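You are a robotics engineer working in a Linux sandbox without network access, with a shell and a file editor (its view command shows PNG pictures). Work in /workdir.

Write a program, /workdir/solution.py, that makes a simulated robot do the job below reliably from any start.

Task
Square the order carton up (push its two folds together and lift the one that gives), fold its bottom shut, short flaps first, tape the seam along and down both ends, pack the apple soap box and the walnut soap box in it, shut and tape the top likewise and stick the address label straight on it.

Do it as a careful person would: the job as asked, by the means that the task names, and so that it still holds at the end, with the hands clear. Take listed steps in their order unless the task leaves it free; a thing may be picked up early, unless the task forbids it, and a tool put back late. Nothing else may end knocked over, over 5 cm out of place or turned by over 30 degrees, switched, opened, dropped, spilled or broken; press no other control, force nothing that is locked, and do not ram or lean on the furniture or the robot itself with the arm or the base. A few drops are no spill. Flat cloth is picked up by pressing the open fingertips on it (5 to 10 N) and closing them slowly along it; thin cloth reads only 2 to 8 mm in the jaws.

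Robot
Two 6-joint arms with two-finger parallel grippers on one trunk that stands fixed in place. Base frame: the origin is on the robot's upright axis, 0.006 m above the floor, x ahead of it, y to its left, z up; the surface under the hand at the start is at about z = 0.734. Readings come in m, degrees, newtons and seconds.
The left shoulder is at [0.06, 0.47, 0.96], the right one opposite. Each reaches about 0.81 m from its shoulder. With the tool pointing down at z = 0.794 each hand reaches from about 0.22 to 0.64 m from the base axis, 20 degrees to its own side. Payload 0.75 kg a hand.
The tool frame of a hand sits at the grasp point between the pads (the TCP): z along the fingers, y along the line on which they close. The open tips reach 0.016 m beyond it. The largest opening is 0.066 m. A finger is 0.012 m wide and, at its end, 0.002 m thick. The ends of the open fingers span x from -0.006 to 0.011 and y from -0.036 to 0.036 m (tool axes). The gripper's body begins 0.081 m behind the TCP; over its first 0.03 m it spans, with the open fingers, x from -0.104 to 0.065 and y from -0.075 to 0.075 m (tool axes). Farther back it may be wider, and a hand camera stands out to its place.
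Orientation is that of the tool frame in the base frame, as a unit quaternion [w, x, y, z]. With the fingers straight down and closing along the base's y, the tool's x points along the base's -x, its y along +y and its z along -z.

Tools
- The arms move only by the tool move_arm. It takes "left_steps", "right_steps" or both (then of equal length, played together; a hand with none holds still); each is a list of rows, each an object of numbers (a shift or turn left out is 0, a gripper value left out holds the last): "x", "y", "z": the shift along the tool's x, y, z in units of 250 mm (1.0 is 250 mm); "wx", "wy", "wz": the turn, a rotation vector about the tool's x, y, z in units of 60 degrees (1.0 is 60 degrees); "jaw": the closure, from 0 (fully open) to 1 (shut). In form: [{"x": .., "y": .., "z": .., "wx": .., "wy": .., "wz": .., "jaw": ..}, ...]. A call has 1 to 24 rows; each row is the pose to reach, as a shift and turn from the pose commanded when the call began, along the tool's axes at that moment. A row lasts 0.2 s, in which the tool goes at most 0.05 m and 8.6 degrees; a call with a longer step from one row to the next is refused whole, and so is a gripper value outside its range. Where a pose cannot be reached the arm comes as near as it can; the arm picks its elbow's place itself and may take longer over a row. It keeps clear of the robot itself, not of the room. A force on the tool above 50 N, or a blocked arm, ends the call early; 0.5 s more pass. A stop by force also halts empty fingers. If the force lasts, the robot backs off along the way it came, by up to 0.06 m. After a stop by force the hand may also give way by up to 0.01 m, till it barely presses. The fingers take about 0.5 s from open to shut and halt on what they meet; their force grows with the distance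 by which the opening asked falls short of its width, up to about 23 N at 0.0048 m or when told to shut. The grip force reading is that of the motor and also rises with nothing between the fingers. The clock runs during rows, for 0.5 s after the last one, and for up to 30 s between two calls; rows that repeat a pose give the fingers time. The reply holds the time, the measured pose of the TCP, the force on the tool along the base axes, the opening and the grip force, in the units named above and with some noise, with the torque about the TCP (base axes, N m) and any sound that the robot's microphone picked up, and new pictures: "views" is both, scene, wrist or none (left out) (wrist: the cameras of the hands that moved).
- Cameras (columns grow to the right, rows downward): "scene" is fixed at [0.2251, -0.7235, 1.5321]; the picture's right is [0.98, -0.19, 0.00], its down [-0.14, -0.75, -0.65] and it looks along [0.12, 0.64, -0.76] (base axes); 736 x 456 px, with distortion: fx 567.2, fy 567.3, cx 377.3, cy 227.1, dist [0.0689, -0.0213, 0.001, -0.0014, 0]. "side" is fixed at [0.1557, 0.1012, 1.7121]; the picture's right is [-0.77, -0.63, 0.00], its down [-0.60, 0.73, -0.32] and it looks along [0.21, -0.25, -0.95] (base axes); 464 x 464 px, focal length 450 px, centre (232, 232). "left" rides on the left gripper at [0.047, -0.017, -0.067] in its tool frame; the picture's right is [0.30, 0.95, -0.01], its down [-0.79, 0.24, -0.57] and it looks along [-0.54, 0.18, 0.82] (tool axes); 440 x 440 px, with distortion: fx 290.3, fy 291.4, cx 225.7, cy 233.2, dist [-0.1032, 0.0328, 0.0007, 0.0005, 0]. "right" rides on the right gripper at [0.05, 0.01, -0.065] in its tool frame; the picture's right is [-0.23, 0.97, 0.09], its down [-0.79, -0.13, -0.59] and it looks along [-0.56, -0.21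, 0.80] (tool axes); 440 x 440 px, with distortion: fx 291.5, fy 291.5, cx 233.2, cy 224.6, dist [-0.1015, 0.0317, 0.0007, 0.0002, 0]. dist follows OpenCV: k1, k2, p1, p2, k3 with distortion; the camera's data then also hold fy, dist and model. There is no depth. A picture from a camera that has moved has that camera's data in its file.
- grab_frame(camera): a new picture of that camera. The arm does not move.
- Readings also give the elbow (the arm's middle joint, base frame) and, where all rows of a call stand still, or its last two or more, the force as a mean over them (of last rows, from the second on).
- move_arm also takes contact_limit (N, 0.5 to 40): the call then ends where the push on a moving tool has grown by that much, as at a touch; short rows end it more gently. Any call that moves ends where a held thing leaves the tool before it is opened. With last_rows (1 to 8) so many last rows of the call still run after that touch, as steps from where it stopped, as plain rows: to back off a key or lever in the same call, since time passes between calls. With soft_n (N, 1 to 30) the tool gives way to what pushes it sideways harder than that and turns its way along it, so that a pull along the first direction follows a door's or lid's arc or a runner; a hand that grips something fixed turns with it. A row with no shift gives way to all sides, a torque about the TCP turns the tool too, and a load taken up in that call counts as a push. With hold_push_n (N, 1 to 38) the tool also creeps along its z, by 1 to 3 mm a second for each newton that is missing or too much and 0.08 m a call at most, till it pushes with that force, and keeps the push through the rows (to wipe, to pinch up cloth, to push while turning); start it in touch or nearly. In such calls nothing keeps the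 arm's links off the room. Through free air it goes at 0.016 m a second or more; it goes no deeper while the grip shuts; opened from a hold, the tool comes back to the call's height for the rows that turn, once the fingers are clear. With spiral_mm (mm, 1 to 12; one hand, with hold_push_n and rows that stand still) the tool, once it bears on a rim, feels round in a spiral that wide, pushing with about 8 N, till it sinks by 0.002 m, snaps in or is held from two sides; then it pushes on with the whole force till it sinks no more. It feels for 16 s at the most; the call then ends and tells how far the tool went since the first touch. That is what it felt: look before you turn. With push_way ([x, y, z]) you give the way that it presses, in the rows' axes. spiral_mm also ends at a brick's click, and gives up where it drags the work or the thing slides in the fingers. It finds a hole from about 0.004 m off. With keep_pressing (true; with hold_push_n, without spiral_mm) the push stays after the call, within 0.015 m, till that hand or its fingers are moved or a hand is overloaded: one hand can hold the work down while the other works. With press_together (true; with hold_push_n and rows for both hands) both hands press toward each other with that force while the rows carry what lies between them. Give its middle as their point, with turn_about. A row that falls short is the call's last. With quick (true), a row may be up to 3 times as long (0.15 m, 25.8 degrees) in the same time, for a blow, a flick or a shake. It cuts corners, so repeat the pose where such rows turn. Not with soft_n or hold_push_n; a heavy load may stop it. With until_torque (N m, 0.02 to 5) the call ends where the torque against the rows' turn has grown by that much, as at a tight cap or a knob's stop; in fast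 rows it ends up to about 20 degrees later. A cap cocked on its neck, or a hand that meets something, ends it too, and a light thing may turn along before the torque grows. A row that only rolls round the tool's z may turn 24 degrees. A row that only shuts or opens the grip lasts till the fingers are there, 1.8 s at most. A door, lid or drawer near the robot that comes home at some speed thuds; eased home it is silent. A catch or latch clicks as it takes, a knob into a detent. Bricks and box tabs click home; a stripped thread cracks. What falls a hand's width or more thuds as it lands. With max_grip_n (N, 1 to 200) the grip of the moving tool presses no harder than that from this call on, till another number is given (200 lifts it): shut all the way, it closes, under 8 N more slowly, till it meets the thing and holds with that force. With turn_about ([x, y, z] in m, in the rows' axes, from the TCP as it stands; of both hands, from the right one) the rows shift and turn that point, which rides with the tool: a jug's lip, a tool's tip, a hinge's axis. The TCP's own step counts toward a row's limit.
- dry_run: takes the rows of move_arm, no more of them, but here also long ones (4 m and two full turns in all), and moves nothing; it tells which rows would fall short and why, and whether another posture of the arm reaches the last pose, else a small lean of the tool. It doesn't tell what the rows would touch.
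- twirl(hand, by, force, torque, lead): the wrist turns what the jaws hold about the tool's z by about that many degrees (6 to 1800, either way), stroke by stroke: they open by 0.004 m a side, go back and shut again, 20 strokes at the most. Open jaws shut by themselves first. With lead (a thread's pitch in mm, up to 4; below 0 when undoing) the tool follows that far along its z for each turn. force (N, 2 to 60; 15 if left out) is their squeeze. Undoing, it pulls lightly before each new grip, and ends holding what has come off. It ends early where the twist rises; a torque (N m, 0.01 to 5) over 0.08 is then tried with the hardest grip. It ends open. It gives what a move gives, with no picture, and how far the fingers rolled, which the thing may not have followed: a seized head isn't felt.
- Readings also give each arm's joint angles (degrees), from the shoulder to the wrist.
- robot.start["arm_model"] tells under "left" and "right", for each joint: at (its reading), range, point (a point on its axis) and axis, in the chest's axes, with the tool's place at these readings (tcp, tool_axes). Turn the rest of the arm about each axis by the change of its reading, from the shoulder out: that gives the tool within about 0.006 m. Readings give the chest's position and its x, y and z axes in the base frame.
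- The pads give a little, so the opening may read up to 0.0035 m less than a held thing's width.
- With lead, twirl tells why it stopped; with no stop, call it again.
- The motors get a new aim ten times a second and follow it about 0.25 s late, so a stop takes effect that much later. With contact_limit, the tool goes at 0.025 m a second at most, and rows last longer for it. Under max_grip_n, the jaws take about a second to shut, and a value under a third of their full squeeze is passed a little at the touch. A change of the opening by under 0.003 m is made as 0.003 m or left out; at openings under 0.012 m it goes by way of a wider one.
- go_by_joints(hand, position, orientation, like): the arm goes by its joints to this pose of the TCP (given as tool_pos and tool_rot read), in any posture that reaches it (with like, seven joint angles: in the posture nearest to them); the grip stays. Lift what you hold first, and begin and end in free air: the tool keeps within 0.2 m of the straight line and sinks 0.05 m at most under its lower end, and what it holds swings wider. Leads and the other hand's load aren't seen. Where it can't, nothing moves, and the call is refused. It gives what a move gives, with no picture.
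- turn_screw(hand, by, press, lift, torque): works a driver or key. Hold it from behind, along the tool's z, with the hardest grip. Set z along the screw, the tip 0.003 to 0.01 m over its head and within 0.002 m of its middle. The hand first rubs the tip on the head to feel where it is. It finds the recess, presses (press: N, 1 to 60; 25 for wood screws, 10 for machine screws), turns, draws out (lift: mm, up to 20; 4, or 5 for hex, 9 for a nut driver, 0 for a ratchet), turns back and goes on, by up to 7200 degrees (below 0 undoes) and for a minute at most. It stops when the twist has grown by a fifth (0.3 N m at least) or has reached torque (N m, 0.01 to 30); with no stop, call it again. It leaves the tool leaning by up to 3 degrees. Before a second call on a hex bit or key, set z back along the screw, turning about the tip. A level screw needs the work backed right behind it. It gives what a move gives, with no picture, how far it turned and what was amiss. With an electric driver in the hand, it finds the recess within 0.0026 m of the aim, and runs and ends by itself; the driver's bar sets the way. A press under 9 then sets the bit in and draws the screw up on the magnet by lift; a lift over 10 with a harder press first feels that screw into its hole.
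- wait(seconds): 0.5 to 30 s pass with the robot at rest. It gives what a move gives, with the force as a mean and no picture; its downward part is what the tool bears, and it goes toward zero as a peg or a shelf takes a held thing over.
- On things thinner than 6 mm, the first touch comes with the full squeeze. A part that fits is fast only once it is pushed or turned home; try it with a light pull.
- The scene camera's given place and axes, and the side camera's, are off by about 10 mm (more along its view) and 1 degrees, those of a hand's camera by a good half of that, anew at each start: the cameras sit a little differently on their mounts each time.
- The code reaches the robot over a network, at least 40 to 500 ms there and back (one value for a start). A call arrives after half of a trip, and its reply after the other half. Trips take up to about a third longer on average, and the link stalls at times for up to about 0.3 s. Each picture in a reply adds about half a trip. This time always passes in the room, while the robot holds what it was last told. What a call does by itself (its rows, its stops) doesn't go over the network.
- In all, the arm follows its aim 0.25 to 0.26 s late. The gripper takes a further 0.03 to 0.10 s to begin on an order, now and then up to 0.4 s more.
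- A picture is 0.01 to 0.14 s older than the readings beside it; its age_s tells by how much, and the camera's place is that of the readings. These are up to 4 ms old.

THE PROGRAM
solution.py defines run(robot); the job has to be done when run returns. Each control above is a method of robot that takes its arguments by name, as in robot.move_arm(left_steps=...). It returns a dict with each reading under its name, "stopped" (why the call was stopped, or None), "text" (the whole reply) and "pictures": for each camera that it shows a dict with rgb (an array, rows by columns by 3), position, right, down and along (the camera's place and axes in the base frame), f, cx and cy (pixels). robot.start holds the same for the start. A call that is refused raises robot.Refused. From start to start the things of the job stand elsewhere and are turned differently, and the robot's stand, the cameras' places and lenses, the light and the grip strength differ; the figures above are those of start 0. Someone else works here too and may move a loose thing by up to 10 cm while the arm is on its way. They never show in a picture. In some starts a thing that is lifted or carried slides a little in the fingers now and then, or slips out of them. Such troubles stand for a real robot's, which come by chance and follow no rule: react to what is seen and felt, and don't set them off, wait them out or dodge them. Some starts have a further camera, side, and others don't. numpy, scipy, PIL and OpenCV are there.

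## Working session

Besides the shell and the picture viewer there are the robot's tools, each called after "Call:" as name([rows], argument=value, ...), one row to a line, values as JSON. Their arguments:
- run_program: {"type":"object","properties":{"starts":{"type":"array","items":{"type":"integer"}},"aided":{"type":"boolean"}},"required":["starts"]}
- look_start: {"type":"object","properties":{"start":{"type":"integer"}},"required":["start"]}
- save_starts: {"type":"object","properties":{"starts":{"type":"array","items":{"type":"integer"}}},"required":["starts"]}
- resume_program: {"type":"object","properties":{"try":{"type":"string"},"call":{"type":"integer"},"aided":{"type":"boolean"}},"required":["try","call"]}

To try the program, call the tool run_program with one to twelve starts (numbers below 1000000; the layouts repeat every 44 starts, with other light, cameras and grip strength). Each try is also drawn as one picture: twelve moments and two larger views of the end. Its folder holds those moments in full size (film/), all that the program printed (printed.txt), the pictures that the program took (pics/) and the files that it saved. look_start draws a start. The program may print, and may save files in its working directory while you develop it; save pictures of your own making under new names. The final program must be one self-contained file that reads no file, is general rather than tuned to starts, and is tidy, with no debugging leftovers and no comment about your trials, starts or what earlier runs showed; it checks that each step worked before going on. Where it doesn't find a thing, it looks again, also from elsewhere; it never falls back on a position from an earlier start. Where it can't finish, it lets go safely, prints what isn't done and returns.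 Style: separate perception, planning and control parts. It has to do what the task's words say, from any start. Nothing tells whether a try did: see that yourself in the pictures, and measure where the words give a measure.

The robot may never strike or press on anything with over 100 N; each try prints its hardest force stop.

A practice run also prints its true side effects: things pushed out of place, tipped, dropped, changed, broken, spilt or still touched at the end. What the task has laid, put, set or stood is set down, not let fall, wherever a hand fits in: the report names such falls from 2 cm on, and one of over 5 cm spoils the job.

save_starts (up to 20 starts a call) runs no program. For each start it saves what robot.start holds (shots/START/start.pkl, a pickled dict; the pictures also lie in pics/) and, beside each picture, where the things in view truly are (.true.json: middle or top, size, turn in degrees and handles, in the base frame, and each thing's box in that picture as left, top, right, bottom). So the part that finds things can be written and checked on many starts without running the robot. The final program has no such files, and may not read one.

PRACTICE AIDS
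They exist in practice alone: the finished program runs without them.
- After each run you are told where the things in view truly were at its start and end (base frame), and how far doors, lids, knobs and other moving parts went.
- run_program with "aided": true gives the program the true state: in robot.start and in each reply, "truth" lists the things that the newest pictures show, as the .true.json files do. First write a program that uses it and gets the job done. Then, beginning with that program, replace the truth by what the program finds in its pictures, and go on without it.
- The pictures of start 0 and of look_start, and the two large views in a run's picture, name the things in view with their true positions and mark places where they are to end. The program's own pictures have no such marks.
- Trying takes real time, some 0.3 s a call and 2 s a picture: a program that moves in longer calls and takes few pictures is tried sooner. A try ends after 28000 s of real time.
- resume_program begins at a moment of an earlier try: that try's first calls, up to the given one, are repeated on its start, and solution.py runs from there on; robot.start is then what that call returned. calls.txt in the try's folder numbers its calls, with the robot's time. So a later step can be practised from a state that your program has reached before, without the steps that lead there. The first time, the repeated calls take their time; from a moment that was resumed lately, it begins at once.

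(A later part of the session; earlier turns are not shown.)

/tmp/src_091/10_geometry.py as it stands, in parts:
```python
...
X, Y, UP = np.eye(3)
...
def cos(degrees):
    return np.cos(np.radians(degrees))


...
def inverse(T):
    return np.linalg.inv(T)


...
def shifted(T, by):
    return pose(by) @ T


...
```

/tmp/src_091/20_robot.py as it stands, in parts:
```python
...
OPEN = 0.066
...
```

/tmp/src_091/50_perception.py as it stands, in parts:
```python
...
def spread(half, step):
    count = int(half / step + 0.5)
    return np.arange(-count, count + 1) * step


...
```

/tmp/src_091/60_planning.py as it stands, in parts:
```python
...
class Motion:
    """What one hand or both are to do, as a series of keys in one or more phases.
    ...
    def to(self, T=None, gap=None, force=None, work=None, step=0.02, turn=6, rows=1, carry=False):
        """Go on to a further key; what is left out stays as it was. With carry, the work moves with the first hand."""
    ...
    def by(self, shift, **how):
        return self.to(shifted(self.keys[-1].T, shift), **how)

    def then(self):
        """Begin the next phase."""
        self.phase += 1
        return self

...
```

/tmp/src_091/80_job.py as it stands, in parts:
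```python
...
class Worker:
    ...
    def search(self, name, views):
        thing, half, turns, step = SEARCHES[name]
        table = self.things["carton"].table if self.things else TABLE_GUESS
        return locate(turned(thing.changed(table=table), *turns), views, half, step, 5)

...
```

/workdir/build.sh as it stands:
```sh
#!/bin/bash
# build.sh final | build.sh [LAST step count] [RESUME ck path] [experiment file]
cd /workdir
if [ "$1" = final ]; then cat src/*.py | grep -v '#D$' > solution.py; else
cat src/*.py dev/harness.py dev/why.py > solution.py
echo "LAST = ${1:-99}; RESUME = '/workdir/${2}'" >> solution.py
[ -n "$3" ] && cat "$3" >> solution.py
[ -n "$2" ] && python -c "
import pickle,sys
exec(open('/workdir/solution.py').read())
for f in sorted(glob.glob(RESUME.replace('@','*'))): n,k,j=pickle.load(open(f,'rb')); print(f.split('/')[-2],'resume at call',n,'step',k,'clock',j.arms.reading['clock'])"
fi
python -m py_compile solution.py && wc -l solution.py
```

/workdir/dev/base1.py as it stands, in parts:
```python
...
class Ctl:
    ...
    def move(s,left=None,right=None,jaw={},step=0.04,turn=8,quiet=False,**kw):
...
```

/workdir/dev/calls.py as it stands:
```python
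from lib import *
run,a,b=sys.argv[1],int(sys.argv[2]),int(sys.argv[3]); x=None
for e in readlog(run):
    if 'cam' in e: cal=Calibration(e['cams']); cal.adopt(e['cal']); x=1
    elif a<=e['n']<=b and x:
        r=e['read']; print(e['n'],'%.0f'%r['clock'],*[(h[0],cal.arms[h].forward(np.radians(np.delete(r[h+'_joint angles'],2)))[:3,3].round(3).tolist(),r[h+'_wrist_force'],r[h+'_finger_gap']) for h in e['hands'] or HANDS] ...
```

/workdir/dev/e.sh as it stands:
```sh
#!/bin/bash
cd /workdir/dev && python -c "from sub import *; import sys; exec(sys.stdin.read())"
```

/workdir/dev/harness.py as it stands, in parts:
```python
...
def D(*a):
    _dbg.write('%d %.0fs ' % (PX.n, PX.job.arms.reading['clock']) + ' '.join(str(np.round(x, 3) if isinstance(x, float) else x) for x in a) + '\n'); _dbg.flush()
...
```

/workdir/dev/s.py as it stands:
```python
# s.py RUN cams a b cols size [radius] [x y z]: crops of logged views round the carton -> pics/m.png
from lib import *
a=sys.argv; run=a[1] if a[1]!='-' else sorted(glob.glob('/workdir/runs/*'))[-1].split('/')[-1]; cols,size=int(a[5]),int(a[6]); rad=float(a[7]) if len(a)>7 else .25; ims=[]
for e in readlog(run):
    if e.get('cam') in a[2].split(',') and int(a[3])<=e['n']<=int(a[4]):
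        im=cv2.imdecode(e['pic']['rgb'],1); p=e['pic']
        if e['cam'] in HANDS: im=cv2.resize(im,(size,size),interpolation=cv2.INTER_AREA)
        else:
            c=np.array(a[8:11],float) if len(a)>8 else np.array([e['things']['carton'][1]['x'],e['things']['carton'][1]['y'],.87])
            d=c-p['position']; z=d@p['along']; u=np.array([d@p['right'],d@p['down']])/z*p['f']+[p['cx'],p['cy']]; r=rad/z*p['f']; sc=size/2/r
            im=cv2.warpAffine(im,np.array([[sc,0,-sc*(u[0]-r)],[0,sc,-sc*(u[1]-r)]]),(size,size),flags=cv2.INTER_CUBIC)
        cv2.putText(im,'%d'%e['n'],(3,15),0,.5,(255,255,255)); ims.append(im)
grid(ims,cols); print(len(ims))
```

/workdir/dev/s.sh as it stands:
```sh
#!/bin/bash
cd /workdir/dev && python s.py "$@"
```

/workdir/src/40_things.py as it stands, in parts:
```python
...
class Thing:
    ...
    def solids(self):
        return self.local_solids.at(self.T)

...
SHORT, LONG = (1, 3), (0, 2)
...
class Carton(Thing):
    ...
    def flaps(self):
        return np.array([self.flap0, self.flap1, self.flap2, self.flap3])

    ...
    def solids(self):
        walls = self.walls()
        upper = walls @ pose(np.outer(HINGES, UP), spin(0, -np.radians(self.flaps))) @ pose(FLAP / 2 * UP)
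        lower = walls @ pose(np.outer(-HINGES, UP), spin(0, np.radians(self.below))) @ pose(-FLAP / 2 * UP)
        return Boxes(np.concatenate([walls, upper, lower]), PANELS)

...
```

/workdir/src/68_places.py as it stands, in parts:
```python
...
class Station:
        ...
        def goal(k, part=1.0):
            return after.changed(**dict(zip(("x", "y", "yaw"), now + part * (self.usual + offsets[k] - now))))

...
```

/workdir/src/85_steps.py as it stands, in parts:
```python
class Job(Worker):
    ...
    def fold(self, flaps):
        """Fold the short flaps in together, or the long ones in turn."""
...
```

Call:
run_program(starts=[44,53,46,51,76,50], aided=true)

```text
start 44: the program ran to its end; ended at 1713 s after 887 calls; force stops 0; side effects: none; picture: runs/094_start44/film.png
truly, at the start (base frame, m): order carton middle [0.43, -0.149, 0.736], turned -96.0 degrees; apple soap box middle [0.237, 0.041, 0.749], turned -89.0 degrees; order carton inside top [0.386, -0.144, 0.813], turned -96.0 degrees; walnut soap box middle [0.324, 0.032, 0.749], turned -99.0 degrees; address label middle [0.444, 0.044, 0.81], turned -102.0 degrees; order carton front bottom flap middle [0.342, -0.139, 0.736], turned to 0.0 degrees (shut 90.0, open 0.0); order carton left bottom flap middle [0.349, -0.105, 0.743], turned to 0.0 degrees (shut 90.0, open 0.0); order carton back bottom flap middle [0.325, -0.288, 0.745], turned to 0.0 degrees (shut 90.0, open 0.0); order carton left wall middle [0.434, -0.114, 0.743], turned to 2.0 degrees (shut 90.0, open 0.0); order carton back wall middle [0.413, -0.298, 0.745], turned to 178.0 degrees (shut 90.0, open 0.0); order carton right bottom flap middle [0.325, -0.323, 0.739], turned to -0.0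 degrees (shut 90.0, open 0.0); order carton right wall middle [0.409, -0.333, 0.739], turned to 2.0 degrees (shut 90.0, open 0.0); order carton front top flap middle [0.518, -0.159, 0.736], turned to 0.0 degrees (shut 90.0, open 0.0); order carton left top flap middle [0.518, -0.124, 0.743], turned to 0.0 degrees (shut 90.0, open 0.0); order carton back top flap middle [0.501, -0.308, 0.745], turned to 0.0 degrees (shut 90.0, open 0.0); label feeder middle [0.47, 0.039, 0.772], turned -102.0 degrees
truly, at the end (base frame, m): order carton middle [0.43, -0.058, 0.787], turned -36.0 degrees; address label middle [0.385, -0.117, 0.839], turned -126.0 degrees; red tape gun middle [0.315, -0.581, 0.763], turned -54.0 degrees; order carton back wall middle [0.345, -0.187, 0.787], turned to 92.5 degrees (shut 90.0, open 0.0); order carton back top flap middle [0.367, -0.156, 0.837], turned to 90.4 degrees (shut 90.0, open 0.0)
truly, parts that move: order carton front bottom flap turns from 90 (shut) to 0 (open) degrees: 0 at the start, 0 to 90.4 on the way, 90 at the end; order carton left bottom flap turns from 90 (shut) to 0 (open) degrees: 0 at the start, 0 to 155 on the way, 89.7 at the end; order carton back bottom flap turns from 90 (shut) to 0 (open) degrees: 0 at the start, 0 to 90.4 on the way, 90 at the end; order carton left wall turns from 90 (shut) to 0 (open) degrees: 2 at the start, 2 to 135 on the way, 87.5 at the end; order carton back wall turns from 90 (shut) to 0 (open) degrees: 178 at the start, 45 to 178 on the way, 92.5 at the end; order carton right bottom flap turns from 90 (shut) to 0 (open) degrees: -0 at the start, -0 to 155.9 on the way, 89.7 at the end; order carton right wall turns from 90 (shut) to 0 (open) degrees: 2 at the start, 2 to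 135 on the way, 87.5 at the end; order carton front top flap turns from 90 (shut) to 0 (open) degrees: 0 at the start, -3.1 to 90.4 on the way, 90.4 at the end
step 11 Trouble("a flap doesn't give")
clock 1713 calls 887 cpu 219 MB 295

start 53: the program ran to its end; ended at 1349 s after 740 calls; force stops 1, the hardest at 62 N; side effects: none; picture: runs/094_start53/film.png
truly, at the start (base frame, m): order carton middle [0.3, -0.119, 0.746], turned -89.0 degrees; apple soap box middle [0.318, 0.194, 0.759], turned -1.0 degrees; order carton inside top [0.255, -0.119, 0.822], turned -89.0 degrees; walnut soap box middle [0.387, 0.096, 0.759], turned -13.0 degrees; address label middle [0.518, 0.086, 0.819], turned -118.0 degrees; order carton left wall middle [0.299, -0.083, 0.752], turned to 2.0 degrees (shut 90.0, open 0.0); order carton left top flap middle [0.384, -0.082, 0.752], turned to 0.0 degrees (shut 90.0, open 0.0); order carton front top flap middle [0.388, -0.117, 0.746], turned to 0.0 degrees (shut 90.0, open 0.0); order carton left bottom flap middle [0.214, -0.085, 0.752], turned to 0.0 degrees (shut 90.0, open 0.0); order carton front bottom flap middle [0.211, -0.12, 0.746], turned to 0.0 degrees (shut 90.0, open 0.0); order carton back wall middle [0.302, -0.268, 0.755], turned to 178.0 degrees (shut 90.0, open 0.0); order carton back top flap middle [0.391, -0.267, 0.755], turned to 0.0 degrees (shut 90.0, open 0.0); order carton back bottom flap middle [0.213, -0.27, 0.755], turned to 0.0 degrees (shut 90.0, open 0.0); order carton right wall middle [0.303, -0.304, 0.748], turned to 2.0 degrees (shut 90.0, open 0.0); order carton right top flap middle [0.388, -0.302, 0.748], turned to -0.0 degrees (shut 90.0, open 0.0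); order carton right bottom flap middle [0.218, -0.305, 0.748], turned to -0.0 degrees (shut 90.0, open 0.0)
truly, at the end (base frame, m): order carton middle [0.45, -0.049, 0.796], turned -37.0 degrees; address label middle [0.399, -0.111, 0.849], turned -125.0 degrees; red tape gun middle [0.468, -0.565, 0.773], turned 20.0 degrees; order carton back wall middle [0.362, -0.175, 0.796], turned to 92.5 degrees (shut 90.0, open 0.0)
truly, parts that move: order carton left wall turns from 90 (shut) to 0 (open) degrees: 2 at the start, 2 to 135 on the way, 87.5 at the end; order carton left top flap turns from 90 (shut) to 0 (open) degrees: 0 at the start, 0 to 155.5 on the way, 92.6 at the end; order carton front top flap turns from 90 (shut) to 0 (open) degrees: 0 at the start, -2.2 to 90.4 on the way, 90.4 at the end; order carton left bottom flap turns from 90 (shut) to 0 (open) degrees: 0 at the start, 0 to 155.8 on the way, 89.9 at the end; order carton front bottom flap turns from 90 (shut) to 0 (open) degrees: 0 at the start, 0 to 90.4 on the way, 90.1 at the end; order carton back wall turns from 90 (shut) to 0 (open) degrees: 178 at the start, 45 to 178 on the way, 92.5 at the end; order carton back top flap turns from 90 (shut) to 0 (open) degrees: 0 at the start, 0 to 90.5 on the way, 90.4 at the end; order carton back bottom flap turns from 90 (shut) to 0 (open) degrees: 0 at the start, 0 to 90.5 on the way, 90.1 at the end
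step 2 Trouble('stopped in row 6 (left hand): the force on the tool passed its limit at 62 N (the readings 
clock 1349 calls 740 cpu 136 MB 296

start 46: the program ran to its end; ended at 1402 s after 780 calls; force stops 0; side effects: none; picture: runs/094_start46/film.png
truly, at the start (base frame, m): order carton middle [0.387, -0.108, 0.741], turned -83.0 degrees; apple soap box middle [0.309, 0.267, 0.754], turned -171.0 degrees; order carton inside top [0.343, -0.114, 0.817], turned -83.0 degrees; walnut soap box middle [0.249, 0.131, 0.754], turned 173.0 degrees; address label middle [0.539, 0.149, 0.814], turned -124.0 degrees; order carton left bottom flap middle [0.298, -0.084, 0.747], turned to 0.0 degrees (shut 90.0, open 0.0); order carton front bottom flap middle [0.299, -0.12, 0.741], turned to 0.0 degrees (shut 90.0, open 0.0); order carton left wall middle [0.383, -0.074, 0.747], turned to 2.0 degrees (shut 90.0, open 0.0); label feeder middle [0.56, 0.135, 0.776], turned -124.0 degrees; order carton left top flap middle [0.467, -0.063, 0.747], turned to 0.0 degrees (shut 90.0, open 0.0); order carton back bottom flap middle [0.318, -0.268, 0.75], turned to 0.0 degrees (shut 90.0, open 0.0); order carton front top flap middle [0.475, -0.097, 0.741], turned to 0.0 degrees (shut 90.0, open 0.0); order carton back wall middle [0.406, -0.257, 0.75], turned to 178.0 degrees (shut 90.0, open 0.0); order carton right bottom flap middle [0.326, -0.303, 0.743], turned to -0.0 degrees (shut 90.0, open 0.0); order carton right wall middle [0.411, -0.292, 0.743], turned to 2.0 degrees (shut 90.0, open 0.0); order carton back top flap middle [0.494, -0.246, 0.75], turned to 0.0 degrees (shut 90.0, open 0.0)
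truly, at the end (base frame, m): order carton middle [0.468, -0.043, 0.791], turned -39.0 degrees; address label middle [0.419, -0.099, 0.844], turned -130.0 degrees; red tape gun middle [0.412, -0.477, 0.768], turned -32.0 degrees
truly, parts that move: order carton left bottom flap turns from 90 (shut) to 0 (open) degrees: 0 at the start, 0 to 155.7 on the way, 89.9 at the end; order carton front bottom flap turns from 90 (shut) to 0 (open) degrees: 0 at the start, 0 to 90.6 on the way, 90 at the end; order carton left wall turns from 90 (shut) to 0 (open) degrees: 2 at the start, 2 to 135 on the way, 88.4 at the end; order carton left top flap turns from 90 (shut) to 0 (open) degrees: 0 at the start, 0 to 155.8 on the way, 92.9 at the end; order carton back bottom flap turns from 90 (shut) to 0 (open) degrees: 0 at the start, 0 to 90.6 on the way, 90.1 at the end; order carton front top flap turns from 90 (shut) to 0 (open) degrees: 0 at the start, -1.2 to 90.5 on the way, 90.4 at the end; order carton back wall turns from 90 (shut) to 0 (open) degrees: 178 at the start, 45 to 178 on the way, 91.6 at the end; order carton right bottom flap turns from 90 (shut) to 0 (open) degrees: -0 at the start, -0 to 156.3 on the way, 89.7 at the end
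step 5 Trouble("a flap doesn't give")
clock 1402 calls 780 cpu 131 MB 299

start 51: the program ran to its end; ended at 1392 s after 760 calls; force stops 0; side effects: none; picture: runs/094_start51/film.png
truly, at the start (base frame, m): order carton middle [0.35, -0.126, 0.75], turned -96.0 degrees; apple soap box middle [0.344, 0.073, 0.763], turned 140.0 degrees; order carton inside top [0.306, -0.121, 0.826], turned -96.0 degrees; walnut soap box middle [0.335, 0.181, 0.763], turned 104.0 degrees; address label middle [0.511, 0.066, 0.823], turned -55.0 degrees; order carton left top flap middle [0.438, -0.1, 0.756], turned to 0.0 degrees (shut 90.0, open 0.0); order carton left wall middle [0.354, -0.091, 0.756], turned to 2.0 degrees (shut 90.0, open 0.0); order carton front top flap middle [0.438, -0.135, 0.75], turned to 0.0 degrees (shut 90.0, open 0.0); order carton back top flap middle [0.422, -0.284, 0.759], turned to 0.0 degrees (shut 90.0, open 0.0); order carton back wall middle [0.334, -0.275, 0.759], turned to 178.0 degrees (shut 90.0, open 0.0); order carton left bottom flap middle [0.269, -0.082, 0.756], turned to 0.0 degrees (shut 90.0, open 0.0); order carton front bottom flap middle [0.262, -0.116, 0.75], turned to 0.0 degrees (shut 90.0, open 0.0); order carton back bottom flap middle [0.246, -0.265, 0.759], turned to 0.0 degrees (shut 90.0, open 0.0); label feeder middle [0.532, 0.081, 0.785], turned -55.0 degrees; carton leaflet middle [0.757, -0.134, 0.881], turned -90.0 degrees; red tape gun middle [0.504, -0.538, 0.777], turned 11.0 degrees
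truly, at the end (base frame, m): order carton middle [0.419, -0.069, 0.8], turned -40.0 degrees; address label middle [0.367, -0.128, 0.853], turned -132.0 degrees; red tape gun middle [0.517, -0.538, 0.777], turned 11.0 degrees; order carton back wall middle [0.324, -0.19, 0.8], turned to 92.2 degrees (shut 90.0, open 0.0); order carton back top flap middle [0.349, -0.161, 0.851], turned to 90.4 degrees (shut 90.0, open 0.0)
truly, parts that move: order carton left top flap turns from 90 (shut) to 0 (open) degrees: 0 at the start, 0 to 155.8 on the way, 92.8 at the end; order carton left wall turns from 90 (shut) to 0 (open) degrees: 2 at the start, 2 to 135 on the way, 87.8 at the end; order carton front top flap turns from 90 (shut) to 0 (open) degrees: 0 at the start, -3 to 90.5 on the way, 90.4 at the end; order carton back top flap turns from 90 (shut) to 0 (open) degrees: 0 at the start, -0.9 to 90.5 on the way, 90.4 at the end; order carton back wall turns from 90 (shut) to 0 (open) degrees: 178 at the start, 45 to 178 on the way, 92.2 at the end; order carton left bottom flap turns from 90 (shut) to 0 (open) degrees: 0 at the start, 0 to 155.2 on the way, 89.8 at the end; order carton front bottom flap turns from 90 (shut) to 0 (open) degrees: 0 at the start, 0 to 90.4 on the way, 90 at the end; order carton back bottom flap turns from 90 (shut) to 0 (open) degrees: 0 at the start, 0 to 90.4 on the way, 90 at the end
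step 1 Trouble('no way to move the apple')
step 5 Trouble("a flap doesn't give")
clock 1392 calls 760 cpu 143 MB 309

start 76: the program ran to its end; ended at 1609 s after 778 calls; force stops 0; side effects: none; picture: runs/094_start76/film.png
truly, at the start (base frame, m): order carton middle [0.339, -0.109, 0.739], turned -74.0 degrees; apple soap box middle [0.267, 0.215, 0.752], turned 17.0 degrees; order carton inside top [0.297, -0.121, 0.816], turned -74.0 degrees; walnut soap box middle [0.315, 0.056, 0.752], turned -66.0 degrees; address label middle [0.404, 0.227, 0.812], turned -60.0 degrees; label feeder middle [0.427, 0.241, 0.775], turned -60.0 degrees; order carton left wall middle [0.33, -0.075, 0.745], turned to 2.0 degrees (shut 90.0, open 0.0); order carton left bottom flap middle [0.248, -0.099, 0.745], turned to 0.0 degrees (shut 90.0, open 0.0); order carton left top flap middle [0.412, -0.052, 0.745], turned to 0.0 degrees (shut 90.0, open 0.0); order carton front bottom flap middle [0.254, -0.133, 0.739], turned to 0.0 degrees (shut 90.0, open 0.0); order carton front top flap middle [0.425, -0.085, 0.739], turned to 0.0 degrees (shut 90.0, open 0.0); order carton back wall middle [0.381, -0.253, 0.748], turned to 178.0 degrees (shut 90.0, open 0.0); order carton back bottom flap middle [0.295, -0.278, 0.748], turned to 0.0 degrees (shut 90.0, open 0.0); order carton back top flap middle [0.466, -0.229, 0.748], turned to 0.0 degrees (shut 90.0, open 0.0); order carton right wall middle [0.39, -0.287, 0.741], turned to 2.0 degrees (shut 90.0, open 0.0); order carton right bottom flap middle [0.308, -0.31, 0.741], turned to -0.0 degrees (shut 90.0, open 0.0)
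truly, at the end (base frame, m): order carton middle [0.454, -0.058, 0.789], turned -38.0 degrees; address label middle [0.401, -0.113, 0.842], turned -132.0 degrees; red tape gun middle [0.458, -0.539, 0.766], turned 3.0 degrees; label feeder middle [0.427, 0.241, 0.775], turned -60.0 degrees; order carton back wall middle [0.364, -0.182, 0.789], turned to 92.5 degrees (shut 90.0, open 0.0)
truly, parts that move: order carton left wall turns from 90 (shut) to 0 (open) degrees: 2 at the start, 2 to 135 on the way, 87.5 at the end; order carton left bottom flap turns from 90 (shut) to 0 (open) degrees: 0 at the start, 0 to 156 on the way, 89.8 at the end; order carton left top flap turns from 90 (shut) to 0 (open) degrees: 0 at the start, 0 to 156 on the way, 93.1 at the end; order carton front bottom flap turns from 90 (shut) to 0 (open) degrees: 0 at the start, 0 to 90.5 on the way, 90.1 at the end; order carton front top flap turns from 90 (shut) to 0 (open) degrees: 0 at the start, -0.2 to 90.4 on the way, 90.4 at the end; order carton back wall turns from 90 (shut) to 0 (open) degrees: 178 at the start, 45 to 178 on the way, 92.5 at the end; order carton back bottom flap turns from 90 (shut) to 0 (open) degrees: 0 at the start, 0 to 90.4 on the way, 90.1 at the end; order carton back top flap turns from 90 (shut) to 0 (open) degrees: 0 at the start, -0.5 to 90.5 on the way, 90.4 at the end
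step 11 Trouble('stopped in row 1 (right hand): the held thing left the tool; the commanded pose is now the 
clock 1609 calls 778 cpu 287 MB 296

start 50: the program ran to its end; ended at 1209 s after 713 calls; force stops 0; side effects: none; picture: runs/094_start50/film.png
truly, at the start (base frame, m): order carton middle [0.386, -0.133, 0.744], turned -97.0 degrees; apple soap box middle [0.368, 0.043, 0.757], turned -89.0 degrees; order carton inside top [0.342, -0.127, 0.82], turned -97.0 degrees; walnut soap box middle [0.308, 0.154, 0.757], turned 71.0 degrees; address label middle [0.511, 0.099, 0.817], turned -94.0 degrees; order carton left bottom flap middle [0.306, -0.087, 0.75], turned to 0.0 degrees (shut 90.0, open 0.0); order carton front bottom flap middle [0.298, -0.122, 0.744], turned to 0.0 degrees (shut 90.0, open 0.0); order carton left wall middle [0.391, -0.098, 0.75], turned to 2.0 degrees (shut 90.0, open 0.0); order carton back bottom flap middle [0.278, -0.27, 0.753], turned to 0.0 degrees (shut 90.0, open 0.0); order carton back wall middle [0.366, -0.282, 0.753], turned to 178.0 degrees (shut 90.0, open 0.0); order carton left top flap middle [0.475, -0.109, 0.75], turned to 0.0 degrees (shut 90.0, open 0.0); order carton front top flap middle [0.474, -0.145, 0.744], turned to 0.0 degrees (shut 90.0, open 0.0); order carton right bottom flap middle [0.278, -0.306, 0.746], turned to -0.0 degrees (shut 90.0, open 0.0); order carton right wall middle [0.362, -0.317, 0.746], turned to 2.0 degrees (shut 90.0, open 0.0); order carton back top flap middle [0.455, -0.293, 0.753], turned to 0.0 degrees (shut 90.0, open 0.0); order carton right top flap middle [0.446, -0.328, 0.746], turned to -0.0 degrees (shut 90.0, open 0.0)
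truly, at the end (base frame, m): order carton middle [0.463, -0.041, 0.794], turned -37.0 degrees; address label middle [0.409, -0.1, 0.846], turned -127.0 degrees; red tape gun middle [0.376, -0.533, 0.771], turned 60.0 degrees
truly, parts that move: order carton left bottom flap turns from 90 (shut) to 0 (open) degrees: 0 at the start, 0 to 155.4 on the way, 90 at the end; order carton front bottom flap turns from 90 (shut) to 0 (open) degrees: 0 at the start, 0 to 90.7 on the way, 90.3 at the end; order carton left wall turns from 90 (shut) to 0 (open) degrees: 2 at the start, 2 to 135 on the way, 90.1 at the end; order carton back bottom flap turns from 90 (shut) to 0 (open) degrees: 0 at the start, 0 to 90.7 on the way, 90.2 at the end; order carton back wall turns from 90 (shut) to 0 (open) degrees: 178 at the start, 45 to 178 on the way, 89.9 at the end; order carton left top flap turns from 90 (shut) to 0 (open) degrees: 0 at the start, 0 to 155.2 on the way, 98.7 at the end; order carton front top flap turns from 90 (shut) to 0 (open) degrees: 0 at the start, -1.1 to 90.9 on the way, 90.8 at the end; order carton right bottom flap turns from 90 (shut) to 0 (open) degrees: -0 at the start, -0 to 156.2 on the way, 89.9 at the end
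clock 1209 calls 713 cpu 127 MB 294
```

```bash
cd /workdir; for s in 44 53 46 51 76 50; do echo "== $s"; grep -E "slid|flaps \[" runs/094_start$s/dbg.txt | sed -E 's/^([0-9]+) [0-9]+s/\1/; s/(\.[0-9])[0-9]+/\1/g; s/ +/ /g; s/slid \[[^]]*\]/slid/' | tr '\n' '|'; echo; done; for s in 44 46 51; do echo == $s; grep -B12 -A1 "TROUBLE.*flap" runs/094_start$s/dbg.txt | cut -c1-210; done
```

```text
== 44
283 flaps [-2.1 95. -0.3 92.5 ]|306 slid 138.0 err [-3.6 -3.9] -0.3|335 flaps [27.5 93.6 5. 93.8]|359 flaps [52.5 93.1 5. 94.2]|384 flaps [52.5 95.5 52.5 92.0]|485 slid 100.0 err [-0.0 0.2] -2.0|607 flaps [ 0.2 95. 0.1 92.5 ]|631 slid 138.0 err [-12.8 -2.4] 6.2|696 flaps [52.5 89.8 2.5 94.8]|722 flaps [55. 84.5 55. 97.8]|
== 53
258 flaps [-0.7 95. 0.3 92.5 ]|281 slid 138.0 err [-1.0 -0.9] 0.9|308 flaps [55. 91.7 0. 95.9]|333 flaps [50. 93.9 50. 91.9 ]|425 slid 100.0 err [7.4 1.0] -2.2|539 flaps [-1.0 95. 0.8 95. ]|561 slid 138.0 err [-0.7 -6.0] 2.5|585 flaps [52.5 92.2 2.5 97.1]|609 flaps [ 52.5 89.1 55. 101.6]|
== 46
187 flaps [-0.8 90. 0.1 95. ]|210 slid 138.0 err [ 0.9 -0.2 ] 2.5|291 flaps [57.5 87.4 0. 95.0]|317 flaps [55. 87.5 55. 97.6]|413 slid 100.0 err [1.2 0.1] -2.1|531 flaps [ 0.5 97.5 2.1 95. ]|554 slid 138.0 err [-4.2 -4.0 ] 2.8|582 flaps [32.5 88.7 2.5 93.8 ]|608 flaps [55. 89.1 2.5 93.9]|631 flaps [52.5 85.3 55. 92.8]|
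== 51
214 flaps [ 0.0 95. -0.5 97.5 ]|238 slid 138.0 err [-4.4 -4.7] 5.8|303 flaps [55. 93.2 0. 94.8]|328 flaps [52.5 93.5 52.5 92.9]|427 slid 100.0 err [-1.8 -1.0] -2.7|535 flaps [ 1.0 95. 0.6 90. ]|556 slid 138.0 err [-3.9 -5.1] 3.4|585 flaps [55. 94.1 0. 94.2]|608 flaps [52.5 93.2 55. 96.5]|700 slid 140.0 err [-1.9 -2.9 ] -0.0|
== 76
193 flaps [-0.6 97.5 0.3 92.5 ]|221 slid 138.0 err [-1.1 -0.9] 2.5|247 flaps [55. 88.8 2.5 96.8]|273 flaps [52.5 96.2 52.5 92.9]|376 slid 108.0 err [0.6 0.4] -1.5|396 slid 108.0 err [1.1 1.5] -0.1|510 flaps [ 0.7 95. 0.3 95. ]|533 slid 138.0 err [ 0.0 -0.6 ] 0.6|558 flaps [52.5 89.8 5. 93.1]|584 flaps [52.5 87.6 55. 95.0]|
== 50
216 flaps [ 0.9 87.5 -0.6 95. ]|239 slid 138.0 err [-0.4 -2.9 ] 2.6|267 flaps [52.5 92.3 2.5 94.0]|293 flaps [55. 90.1 52.5 96.1]|387 slid 100.0 err [-1.0 4.2 ] -3.0|501 flaps [-3.1 90. 5.0 97.5 ]|523 slid 138.0 err [-3.0 -0.4] 1.5|549 flaps [52.5 92.6 2.5 95.4]|575 flaps [52.5 92.9 55. 97.1]|
== 44
625 1232s    r [ 0.463 -0.184  0.858] err [6. 2. 2.] 2deg F [16.4, -2.5, -5.3] gap 0.066
631 1239s   see carton {'x': 0.382, 'y': -0.122, 'yaw': 144.3, 'table': 0.733, 'below': 90.0, 'corner': 92.6, 'flap0': 2.6, 'flap1': 93.0, 'flap2': -1.9, 'flap3': 94.0} agr [(0.64, 190), (0.64, 220), (0.44, 138
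631 1239s slid [ 0.395 -0.12 ] 138.0 err [-12.871  -2.412] 6.273
631 1239s fold the flaps {'styles': {'left': (-1, 15, 30), 'right': (1, 40, 15)}} 1.782
637 1250s   see carton {'x': 0.382, 'y': -0.123, 'yaw': 143.9, 'table': 0.733, 'below': 90.0, 'corner': 92.6, 'flap0': 0.8, 'flap1': 93.9, 'flap2': -0.3, 'flap3': 94.0} agr [(0.65, 190), (0.64, 242), (0.61, 92)
646 1266s    l [ 0.407 -0.067  0.894] err [ 9. 13. -9.] 2deg F [-1.0, 15.0, 5.4] gap 0.035
646 1266s    r [ 0.336 -0.199  0.861] err [3. 2. 2.] 1deg F [-4.5, -5.2, 1.4] gap 0.0
648 1266s   >>  Kbf=90 Ktf=3 fbf=90 ftf=15 ltf=93 lw=88 rbf=90 rtf=93 ('order ca', [0.429, -0.059, 0.787], -36.0, 90)
648 1266s   spread 0.009
649 1268s   harder 1.3 0.01
650 1269s   harder 1.6 0.009
651 1271s   harder 1.9 0.008
652 1275s TROUBLE Trouble("a flap doesn't give") ['shut', 'fold', 'hard_enough']
654 1275s   >>  Kbf=90 fbf=90 ftf=10 ltf=93 lw=88 rbf=90 rtf=93 ('order ca', [0.43, -0.059, 0.787], -36.0, 90)
== 46
210 418s   see carton {'x': 0.421, 'y': -0.095, 'yaw': 140.6, 'table': 0.742, 'corner': 87.9, 'flap0': -0.3, 'flap1': 91.9, 'flap2': -0.2, 'flap3': 94.6} agr [(0.68, 107), (0.71, 142), (0.63, 187), (0.58, 211)]
210 418s slid [ 0.42  -0.095] 138.0 err [ 0.957 -0.26 ] 2.561
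210 418s fold the flaps {'styles': {'left': (-1, 30, 30), 'right': (-1, 40, 15)}} 2.179
216 429s   see carton {'x': 0.421, 'y': -0.095, 'yaw': 139.8, 'table': 0.742, 'corner': 88.6, 'flap0': -0.3, 'flap1': 92.5, 'flap2': 0.9, 'flap3': 94.8} agr [(0.63, 168), (0.7, 162), (0.62, 138), (0.13, 47)] re
225 443s    l [ 0.455 -0.04   0.978] err [ 9. 12. -8.] 2deg F [-1.9, 13.0, 2.0] gap 0.035
225 443s    r [ 0.364 -0.166  0.944] err [2. 1. 3.] 1deg F [-6.6, -7.5, 1.0] gap 0.0
227 443s   >>  Kbf=12 fbf=3 lbf=93 lw=87 rbf=94 ('order ca', [0.37, -0.157, 0.865], -38.0, 90)
227 443s   spread 0.01
228 445s   harder 1.3 0.012
229 447s   harder 1.6 0.012
230 448s   harder 1.9 0.011
231 448s ! stopped in row 12 (left hand): the held thing left the tool; the commanded pose is now the measured one 
232 454s TROUBLE Trouble("a flap doesn't give") ['shut', 'fold', 'hard_enough']
234 454s   >>  Kbf=4 lbf=93 lw=87 rbf=94 ('order ca', [0.374, -0.152, 0.865], -38.0, 90)
== 51
232 465s    r [ 0.465 -0.159  0.944] err [ 8. -3.  3.] 2deg F [19.5, -3.1, 1.1] gap 0.066
238 472s   see carton {'x': 0.391, 'y': -0.1, 'yaw': 143.8, 'table': 0.746, 'corner': 87.6, 'flap0': -0.3, 'flap1': 95.0, 'flap2': -0.9, 'flap3': 93.1} agr [(0.5, 171), (0.76, 163), (0.41, 151), (0.62, 161)] re
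238 472s slid [ 0.395 -0.095] 138.0 err [-4.489 -4.751] 5.806
238 472s fold the flaps {'styles': {'left': (-1, 15, 30), 'right': (1, 40, 0)}} 1.698
244 483s   see carton {'x': 0.39, 'y': -0.101, 'yaw': 143.7, 'table': 0.746, 'corner': 87.4, 'flap0': -0.5, 'flap1': 93.5, 'flap2': -0.9, 'flap3': 94.8} agr [(0.54, 286), (0.77, 203), (0.63, 142), (0.27, 67)] r
253 497s    l [ 0.425 -0.051  0.98 ] err [13. 12. -9.] 2deg F [-2.6, 17.2, 2.3] gap 0.036
253 497s    r [ 0.333 -0.171  0.946] err [0. 2. 0.] 1deg F [-6.0, -7.1, 0.3] gap 0.0
255 497s   >>  Kbf=13 fbf=3 ftf=2 lbf=92 lw=87 rbf=93 ('order ca', [0.338, -0.162, 0.874], -36.0, 90)
255 497s   spread 0.012
256 499s   harder 1.3 0.014
257 500s   harder 1.6 0.013
258 502s   harder 1.9 0.014
259 506s TROUBLE Trouble("a flap doesn't give") ['shut', 'fold', 'hard_enough']
261 506s   >>  Kbf=10 lbf=92 lw=88 rbf=93 ('order ca', [0.34, -0.159, 0.874], -35.0, 90)
```

```bash
cd /workdir && cat > dev/folds.py <<'EOF'
import re,glob,sys
for r in sorted(sum((glob.glob('/workdir/runs/'+p) for p in sys.argv[1:]),[])):
    try: L=open(r+'/dbg.txt').read().split('\n')
    except: continue
    out={0:[],1:[]}; step=0
    for i,l in enumerate(L):
        m=re.search(r'===== (\d+)',l)
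        if m: step=int(m.group(1))
        if 'fold the flaps' in l and step not in (4,10):
            st=re.findall(r'\((-?\d+), (\d+), (\d+)\)',l); B=L[i+1:i+40]
            E=[x for x in B if re.search(r'  [lr] \[',x)][:4]
            if len(E)<2: continue
            k=0 if float(E[0].split()[-1])>.02 else 1
            e=lambda x:','.join(str(int(float(v))) for v in re.search(r'err \[(.*?)\]',x).group(1).split())
            T=[x for x in B if '>>' in x][:2]; f=lambda x:'/'.join(re.findall(r'[Kf]%sf=(-?\d+)'%('b' if step==5 else 't'),x))
            end=next((j for j,x in enumerate(B) if 'flaps [' in x or 'TROUBLE' in x),0); h=sum('harder' in x for x in B[:end])
            out[k].append('%s e%s a%s%s%s'%(','.join(st[k]),e(E[k]),f(T[0]),' H'*h,' FAIL' if 'TROUBLE' in B[end] else ' >%s'%f(T[1])))
    print(r[-11:].replace('_start','_'),'L:',' | '.join(out[0]),'\n       R:',' | '.join(out[1]))
EOF
python dev/folds.py '090*' '094*'
```

```text
090_44 L: -1,15,30 e13,10,-8 a13/3 H H H FAIL | 1,15,40 e3,2,-4 a27/2 >90 
       R: 1,30,0 e-1,-3,-5 a53/27 >53/90
090_49 L: -1,15,30 e4,1,7 a25 >90 | -1,15,30 e3,3,1 a2/27 >90 
       R: 1,30,0 e1,1,-1 a53/26 >53/90 | 1,30,0 e-1,0,-1 a25/53 >90/53
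090_50 L:  
       R: 
090_53 L: -1,15,30 e1,2,2 a31/2 >90 
       R: 1,30,0 e0,0,-3 a53/29 >53/90
090_54 L: -1,15,30 e-1,-2,3 a32/2 >90 | -1,15,30 e3,3,0 a3/26 >90 
       R: 1,30,0 e0,0,-1 a52/26 >52/90 | 1,40,0 e-1,-1,-3 a25/52 >90/52
090_56 L: -1,15,30 e7,5,-2 a20/2 >91/2 | -1,15,30 e0,0,4 a3/31 >2/91 
       R: 1,15,0 e-2,0,-1 a53/25 >53/90 | 1,30,0 e-2,0,-1 a53/25 >53/90 | 1,30,0 e0,2,0 a25/52 >90/52 | 1,30,0 e0,2,0 a25/52 >90/52
090_62 L: -1,15,30 e4,1,-2 a30/2 >90 | -1,15,30 e5,4,1 a3/24 >90 
       R: -1,30,0 e0,1,1 a53/27 >53/90 | 1,30,0 e1,0,-1 a26/53 >90/53
090_74 L: -1,15,30 e8,10,0 a16/3 H >90/2 | -1,15,15 e4,0,5 a2/24 >90 
       R: 1,15,0 e1,-1,-3 a52/29 >52/90 | 1,30,0 e-1,0,-1 a27/52 >90/52
094_44 L: -1,15,30 e12,11,-6 a12/4 H H H >53/5 | -1,15,30 e-5,-3,-9 a49 >90 | -1,15,30 e9,13,-9 a3/15 H H H FAIL | -1,15,30 e2,3,-3 a28 >90 
       R: -1,30,0 e-2,-3,-6 a52/23 >52/90 | 1,30,0 e0,-3,-4 a23/52 >90/52
094_46 L: -1,30,30 e9,12,-8 a12/3 H H H FAIL | -1,30,30 e8,10,-4 a15/2 H H H >91/2 | -1,30,30 e8,10,-4 a15/2 H H H >91/2 | -1,15,30 e11,10,-6 a4/13 H H H >60 | -1,15,30 e-5,-2,-5 a47 >90 
       R: 1,15,0 e1,1,-2 a52/29 >52/90 | 1,30,0 e-2,-1,-3 a23/52 >90/52
094_50 L: -1,30,30 e9,8,-3 a15/2 H H >90 | -1,15,30 e2,4,-1 a3/25 >90 
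       R: -1,30,15 e1,1,-2 a52/28 >52/90 | 1,30,0 e-1,-1,-2 a25/52 >90/52
094_51 L: -1,15,30 e13,12,-9 a13/3 H H H FAIL | -1,15,30 e3,4,-2 a28/2 >90/2 | -1,15,30 e12,11,-8 a4/13 H H H >90 
       R: 1,30,0 e0,-1,-4 a52/27 >52/90 | 1,30,0 e-1,0,-3 a25/52 >90/52
094_53 L: -1,30,30 e-1,-3,8 a30 >90 | -1,15,30 e2,1,-1 a28 >90 
       R: -1,30,0 e1,0,-1 a52/28 >52/90 | 1,30,0 e3,-2,0 a28/52 >90/52
094_76 L: -1,15,30 e4,2,-1 a25/2 >90 | -1,15,30 e7,4,2 a3/19 >90 
       R: -1,30,0 e0,1,1 a52/28 >52/90 | 1,30,0 e2,0,-1 a28/52 >90/52
```

```bash
cd /workdir && python dev/calls.py 094_start51 250 259 | cut -c1-130; python dev/calls.py 094_start44 320 332 | cut -c1-130; grep -E "^3(2[0-9]|3[0-5]) " runs/094_start44/dbg.txt | cut -c1-150; dev/s.sh 094_start51 scene,side 254 255 2 560 0.13 0.41 -0.07 0.97
```

```text
250 492 ('l', [0.434, -0.034, 0.995], [0.9, -0.8, -5.0], 0.034) ('r', [0.328, -0.185, 0.944], [0.0, -0.9, 1.0], 0.0) 
251 493 ('l', [0.433, -0.032, 0.994], [8.5, -10.6, 1.2], 0.034) ('r', [0.326, -0.183, 0.946], [0.0, 0.9, -5.0], 0.0) 
252 494 ('l', [0.433, -0.033, 0.991], [-8.0, 8.9, -2.7], 0.034) 
253 497 ('l', [0.421, -0.053, 0.977], [-2.6, 17.2, 2.3], 0.0356) ('r', [0.334, -0.171, 0.946], [-6.0, -7.1, 0.3], 0.0) 
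256 499 ('l', [0.421, -0.053, 0.977], [6.5, 6.0, 6.3], 0.036) ('r', [0.334, -0.17, 0.946], [-6.4, -7.6, 0.8], 0.0) 
257 500 ('l', [0.42, -0.053, 0.972], [2.5, 15.2, 6.7], 0.036) ('r', [0.334, -0.17, 0.947], [-8.8, -11.6, 1.4], 0.0) 
258 502 ('l', [0.419, -0.053, 0.97], [8.8, 11.1, 7.8], 0.0363) ('r', [0.334, -0.17, 0.947], [-11.2, -12.6, -0.5], 0.0) 
259 506 ('l', [0.434, -0.033, 1.04], [-7.9, 9.6, -4.0], 0.034) ('r', [0.325, -0.182, 0.993], [-0.4, 0.6, -5.0], 0.0) 
320 658 ('l', [0.439, -0.036, 0.98], [7.8, -9.4, 0.5], 0.034) 
321 662 ('l', [0.425, -0.052, 0.968], [1.5, 10.3, 5.1], 0.0351) ('r', [0.331, -0.163, 0.937], [-7.5, -7.6, 0.1], 0.0) 
324 664 ('l', [0.424, -0.053, 0.966], [2.1, 12.7, 5.8], 0.0356) ('r', [0.331, -0.163, 0.937], [-8.1, -9.5, 0.4], 0.0) 
325 665 ('l', [0.424, -0.053, 0.963], [4.3, 13.7, 6.0], 0.0358) ('r', [0.332, -0.163, 0.937], [-9.7, -11.8, -1.9], 0.0) 
326 667 ('l', [0.42, -0.056, 0.96], [12.5, 5.0, 8.3], 0.0358) ('r', [0.332, -0.161, 0.939], [-11.1, -11.9, -0.1], 0.0) 
327 670 ('l', [0.413, -0.072, 0.951], [-6.9, 13.5, 45.5], 0.0413) ('r', [0.33, -0.164, 0.935], [-3.0, -3.9, 0.5], 0.0) 
328 675 ('l', [0.413, -0.072, 0.951], [-6.9, 16.5, 42.5], 0.0414) ('r', [0.33, -0.164, 0.935], [-3.4, -3.1, 1.0], 0.0) 
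331 679 ('l', [0.406, -0.072, 1.022], [-7.4, 9.7, -2.8], 0.0343) ('r', [0.323, -0.169, 0.989], [-0.4, 0.0, -4.7], 0.0) 
321 662s    l [ 0.429 -0.049  0.97 ] err [12. 11. -6.] 1deg F [1.5, 10.3, 5.1] gap 0.035
321 662s    r [ 0.33  -0.164  0.936] err [3. 0. 3.] 0deg F [-7.5, -7.6, 0.1] gap 0.0
323 662s   >>  Kbf=12 fbf=4 lbf=93 lw=87 rbf=93 ('order ca', [0.343, -0.155, 0.861], -42.0, 90)
323 662s   spread 0.012
324 664s   harder 1.3 0.011
325 665s   harder 1.6 0.012
326 667s   harder 1.9 0.006
328 675s    l [ 0.413 -0.073  0.957] err [19. 13. 29.] 3deg F [-6.9, 16.5, 42.5] gap 0.041
328 675s    r [ 0.33  -0.164  0.935] err [ 2. -0.  3.] 0deg F [-3.4, -3.1, 1.0] gap 0.0
330 675s   >>  Kbf=53 fbf=5 ftf=4 lbf=93 lw=87 rbf=93 ('order ca', [0.343, -0.157, 0.862], -42.0, 90)
335 679s   see carton {'x': 0.391, 'y': -0.105, 'yaw': 138.9, 'table': 0.733, 'corner': 88.2, 'flap0': 27.9, 'flap1': 93.7, 'flap2': 2.6, 'flap3': 93.
335 679s flaps [27.5   93.674  5.    93.876]
335 679s   >>  Kbf=29 ftf=2 lbf=93 lw=88 rbf=93 ('order ca', [0.343, -0.159, 0.861], -41.0, 90)
335 679s fold the flaps {'styles': {'left': (-1, 15, 30), 'right': (-1, 40, 0)}} 0.871
2
```

View /workdir/pics/m.png

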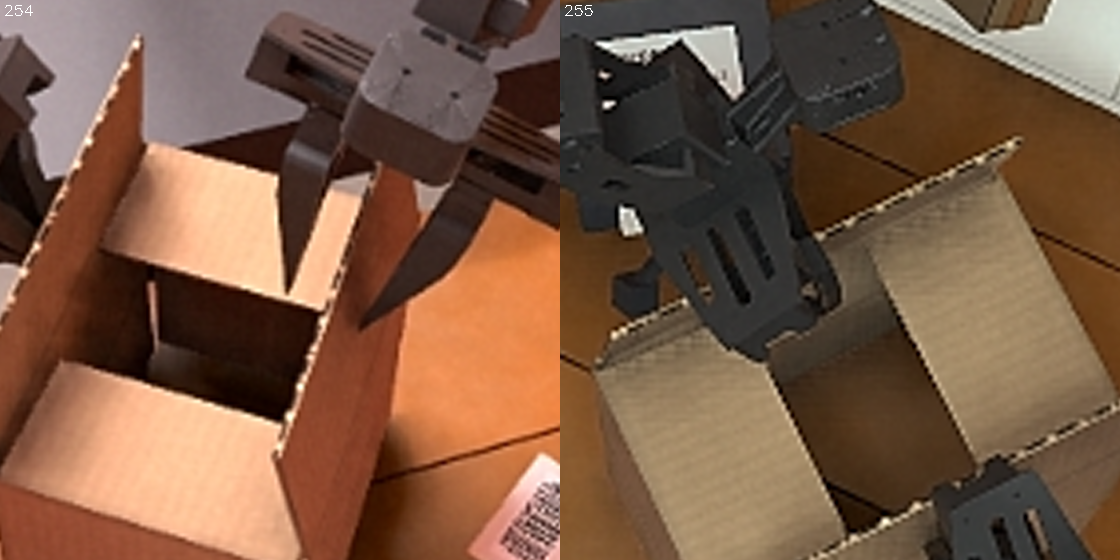

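```bash
cd /workdir && dev/e.sh <<'EOF'
cut(65,'    motion = Motion(styles, shifted(touch, (0.009 if flat','SLIDING =','''    move, squeeze = goal.T @ inverse(carton.T), 6 if flat else 8
    motion = Motion(styles, shifted(touch, (0.009 if flat else 0.013) * outward + above * UP), OPEN, carton.solids(), cost=cost)
    motion.by((0.004 - above) * UP, step=0.01).then().by(-0.004 * UP, rows=2).to(shifted(touch, 0.008 * flat * leftward), rows=5)
    motion.to(force=-squeeze * outward, rows=4).by(0.012 * UP, step=0.003)
    outward = outward @ move[:3, :3].T
    motion.to(shifted(move @ touch, 0.012 * UP), force=-squeeze * outward, step=0.007, turn=2, carry=True).then()
    return motion.by(-0.009 * UP, step=0.003).to(force=0, rows=4).by(0.012 * outward + 0.003 * UP, rows=3).by(above * UP)


''')
sub(66,'''    short, gap = flaps[0] in SHORT, 0.034
''','''    short, gap = flaps[0] in SHORT, 0.034
    backing, steadying = (0.012, 0.08) if carton.flaps[flaps[0] - 2] < 10 else (-0.018, 0.35)  # the lower it is backed, the sooner it tips
''')
sub(66,'if short else 0.054','if short else 0.056')
sub(66,'''            force = part * hard * (0.2 if short else 0.36) / lever * (onto - 0.45 * cos(bend) * along * (len(flaps) == 1))
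''','''            force = part * (0.2 if short else 0.39) / lever * (hard * onto - steadying * cos(bend) * along * (len(flaps) == 1))
''')
sub(66,'(0.012 if carton.flaps[wall] < 10 else -0.02) * UP','backing * UP')
sub(70,'''    def spread(self):
        """How much farther apart the hands are than they are meant to be."""
        return np.subtract(*(np.linalg.norm((T("left") - T("right"))[:3, 3]) for T in (self.pose, self.target)))
''','''    def spread(self, dimensions=3):
        """How much farther apart the hands are than they are meant to be, in space or seen from above."""
        return np.subtract(*(np.linalg.norm((T("left") - T("right"))[:dimensions, 3]) for T in (self.pose, self.target)))
''')
sub(85,'while self.arms.spread() > 0.004 + 0.003 * len(choice["flaps"]):','while self.arms.spread(2) > 0.006 + 0.002 * len(choice["flaps"]):')
sub(85,'D("  harder", hard, self.arms.spread())','D("  harder", hard, self.arms.spread(2))')
EOF
cat > /tmp/exp.py <<'EOF'
def experiment(job):
    job.fold(LONG)
EOF
./build.sh 0 runs/094_start@/ck_5.pkl /tmp/exp.py
```

```text
094_start44 resume at call 283 step 5 clock 591.3
094_start46 resume at call 187 step 5 clock 374.0
094_start50 resume at call 216 step 5 clock 393.8
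094_start51 resume at call 214 step 5 clock 433.9
094_start53 resume at call 258 step 5 clock 473.5
094_start76 resume at call 193 step 5 clock 416.6
2801 solution.py
```

Call:
resume_program(try="094_start51", call=214, aided=true)

```text
start 51: the program ran to its end; ended at 542 s after 73 calls; force stops 0; side effects: none; picture: runs/095_start51/film.png
truly, at the start (base frame, m): order carton middle [0.35, -0.126, 0.75], turned -96.0 degrees; apple soap box middle [0.344, 0.073, 0.763], turned 140.0 degrees; order carton inside top [0.306, -0.121, 0.826], turned -96.0 degrees; walnut soap box middle [0.335, 0.181, 0.763], turned 104.0 degrees; address label middle [0.511, 0.066, 0.823], turned -55.0 degrees; order carton left top flap middle [0.438, -0.1, 0.756], turned to 0.0 degrees (shut 90.0, open 0.0); order carton left wall middle [0.354, -0.091, 0.756], turned to 2.0 degrees (shut 90.0, open 0.0); order carton front top flap middle [0.438, -0.135, 0.75], turned to 0.0 degrees (shut 90.0, open 0.0); order carton back top flap middle [0.422, -0.284, 0.759], turned to 0.0 degrees (shut 90.0, open 0.0); order carton back wall middle [0.334, -0.275, 0.759], turned to 178.0 degrees (shut 90.0, open 0.0); order carton left bottom flap middle [0.269, -0.082, 0.756], turned to 0.0 degrees (shut 90.0, open 0.0); order carton front bottom flap middle [0.262, -0.116, 0.75], turned to 0.0 degrees (shut 90.0, open 0.0); order carton back bottom flap middle [0.246, -0.265, 0.759], turned to 0.0 degrees (shut 90.0, open 0.0); label feeder middle [0.532, 0.081, 0.785], turned -55.0 degrees; carton leaflet middle [0.757, -0.134, 0.881], turned -90.0 degrees; red tape gun middle [0.504, -0.538, 0.777], turned 11.0 degrees
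truly, at the end (base frame, m): order carton middle [0.335, -0.154, 0.874], turned -42.0 degrees; apple soap box middle [0.513, 0.315, 0.763], turned 140.0 degrees; order carton inside top [0.386, -0.097, 0.919], turned -42.0 degrees; walnut soap box middle [0.354, 0.313, 0.763], turned 104.0 degrees; address label middle [0.511, 0.066, 0.823], turned -55.0 degrees; order carton back bottom flap middle [0.422, -0.066, 0.948], turned to 52.4 degrees (shut 90.0, open 0.0); order carton front bottom flap middle [0.355, -0.131, 0.948], turned to 52.1 degrees (shut 90.0, open 0.0); order carton back wall middle [0.442, -0.044, 0.874], turned to 92.3 degrees (shut 90.0, open 0.0); order carton left bottom flap middle [0.333, -0.05, 0.92], turned to 92.4 degrees (shut 90.0, open 0.0); order carton right bottom flap middle [0.444, -0.147, 0.919], turned to 93.4 degrees (shut 90.0, open 0.0); order carton left wall middle [0.306, -0.023, 0.874], turned to 87.7 degrees (shut 90.0, open 0.0); order carton right wall middle [0.471, -0.174, 0.874], turned to 87.7 degrees (shut 90.0, open 0.0); order carton back top flap middle [0.442, -0.045, 0.786], turned to 1.3 degrees (shut 90.0, open 0.0); label feeder middle [0.532, 0.081, 0.785], turned -55.0 degrees; order carton left top flap middle [0.306, -0.023, 0.789], turned to 0.0 degrees (shut 90.0, open 0.0); order carton right top flap middle [0.471, -0.174, 0.789], turned to -0.0 degrees (shut 90.0, open 0.0)
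truly, parts that move: order carton left top flap turns from 90 (shut) to 0 (open) degrees: 0 at the start, 0 to 0 on the way, 0 at the end; order carton left wall turns from 90 (shut) to 0 (open) degrees: 2 at the start, 2 to 135 on the way, 87.7 at the end; order carton front top flap turns from 90 (shut) to 0 (open) degrees: 0 at the start, -1.9 to 3.2 on the way, -1.9 at the end; order carton back top flap turns from 90 (shut) to 0 (open) degrees: 0 at the start, -0.2 to 4.7 on the way, 1.3 at the end; order carton back wall turns from 90 (shut) to 0 (open) degrees: 178 at the start, 45 to 178 on the way, 92.3 at the end; order carton left bottom flap turns from 90 (shut) to 0 (open) degrees: 0 at the start, 0 to 155.2 on the way, 92.4 at the end; order carton front bottom flap turns from 90 (shut) to 0 (open) degrees: 0 at the start, 0 to 90.4 on the way, 52.1 at the end; order carton back bottom flap turns from 90 (shut) to 0 (open) degrees: 0 at the start, 0 to 90.5 on the way, 52.4 at the end
clock 541 calls 287 cpu 18 MB 248
```

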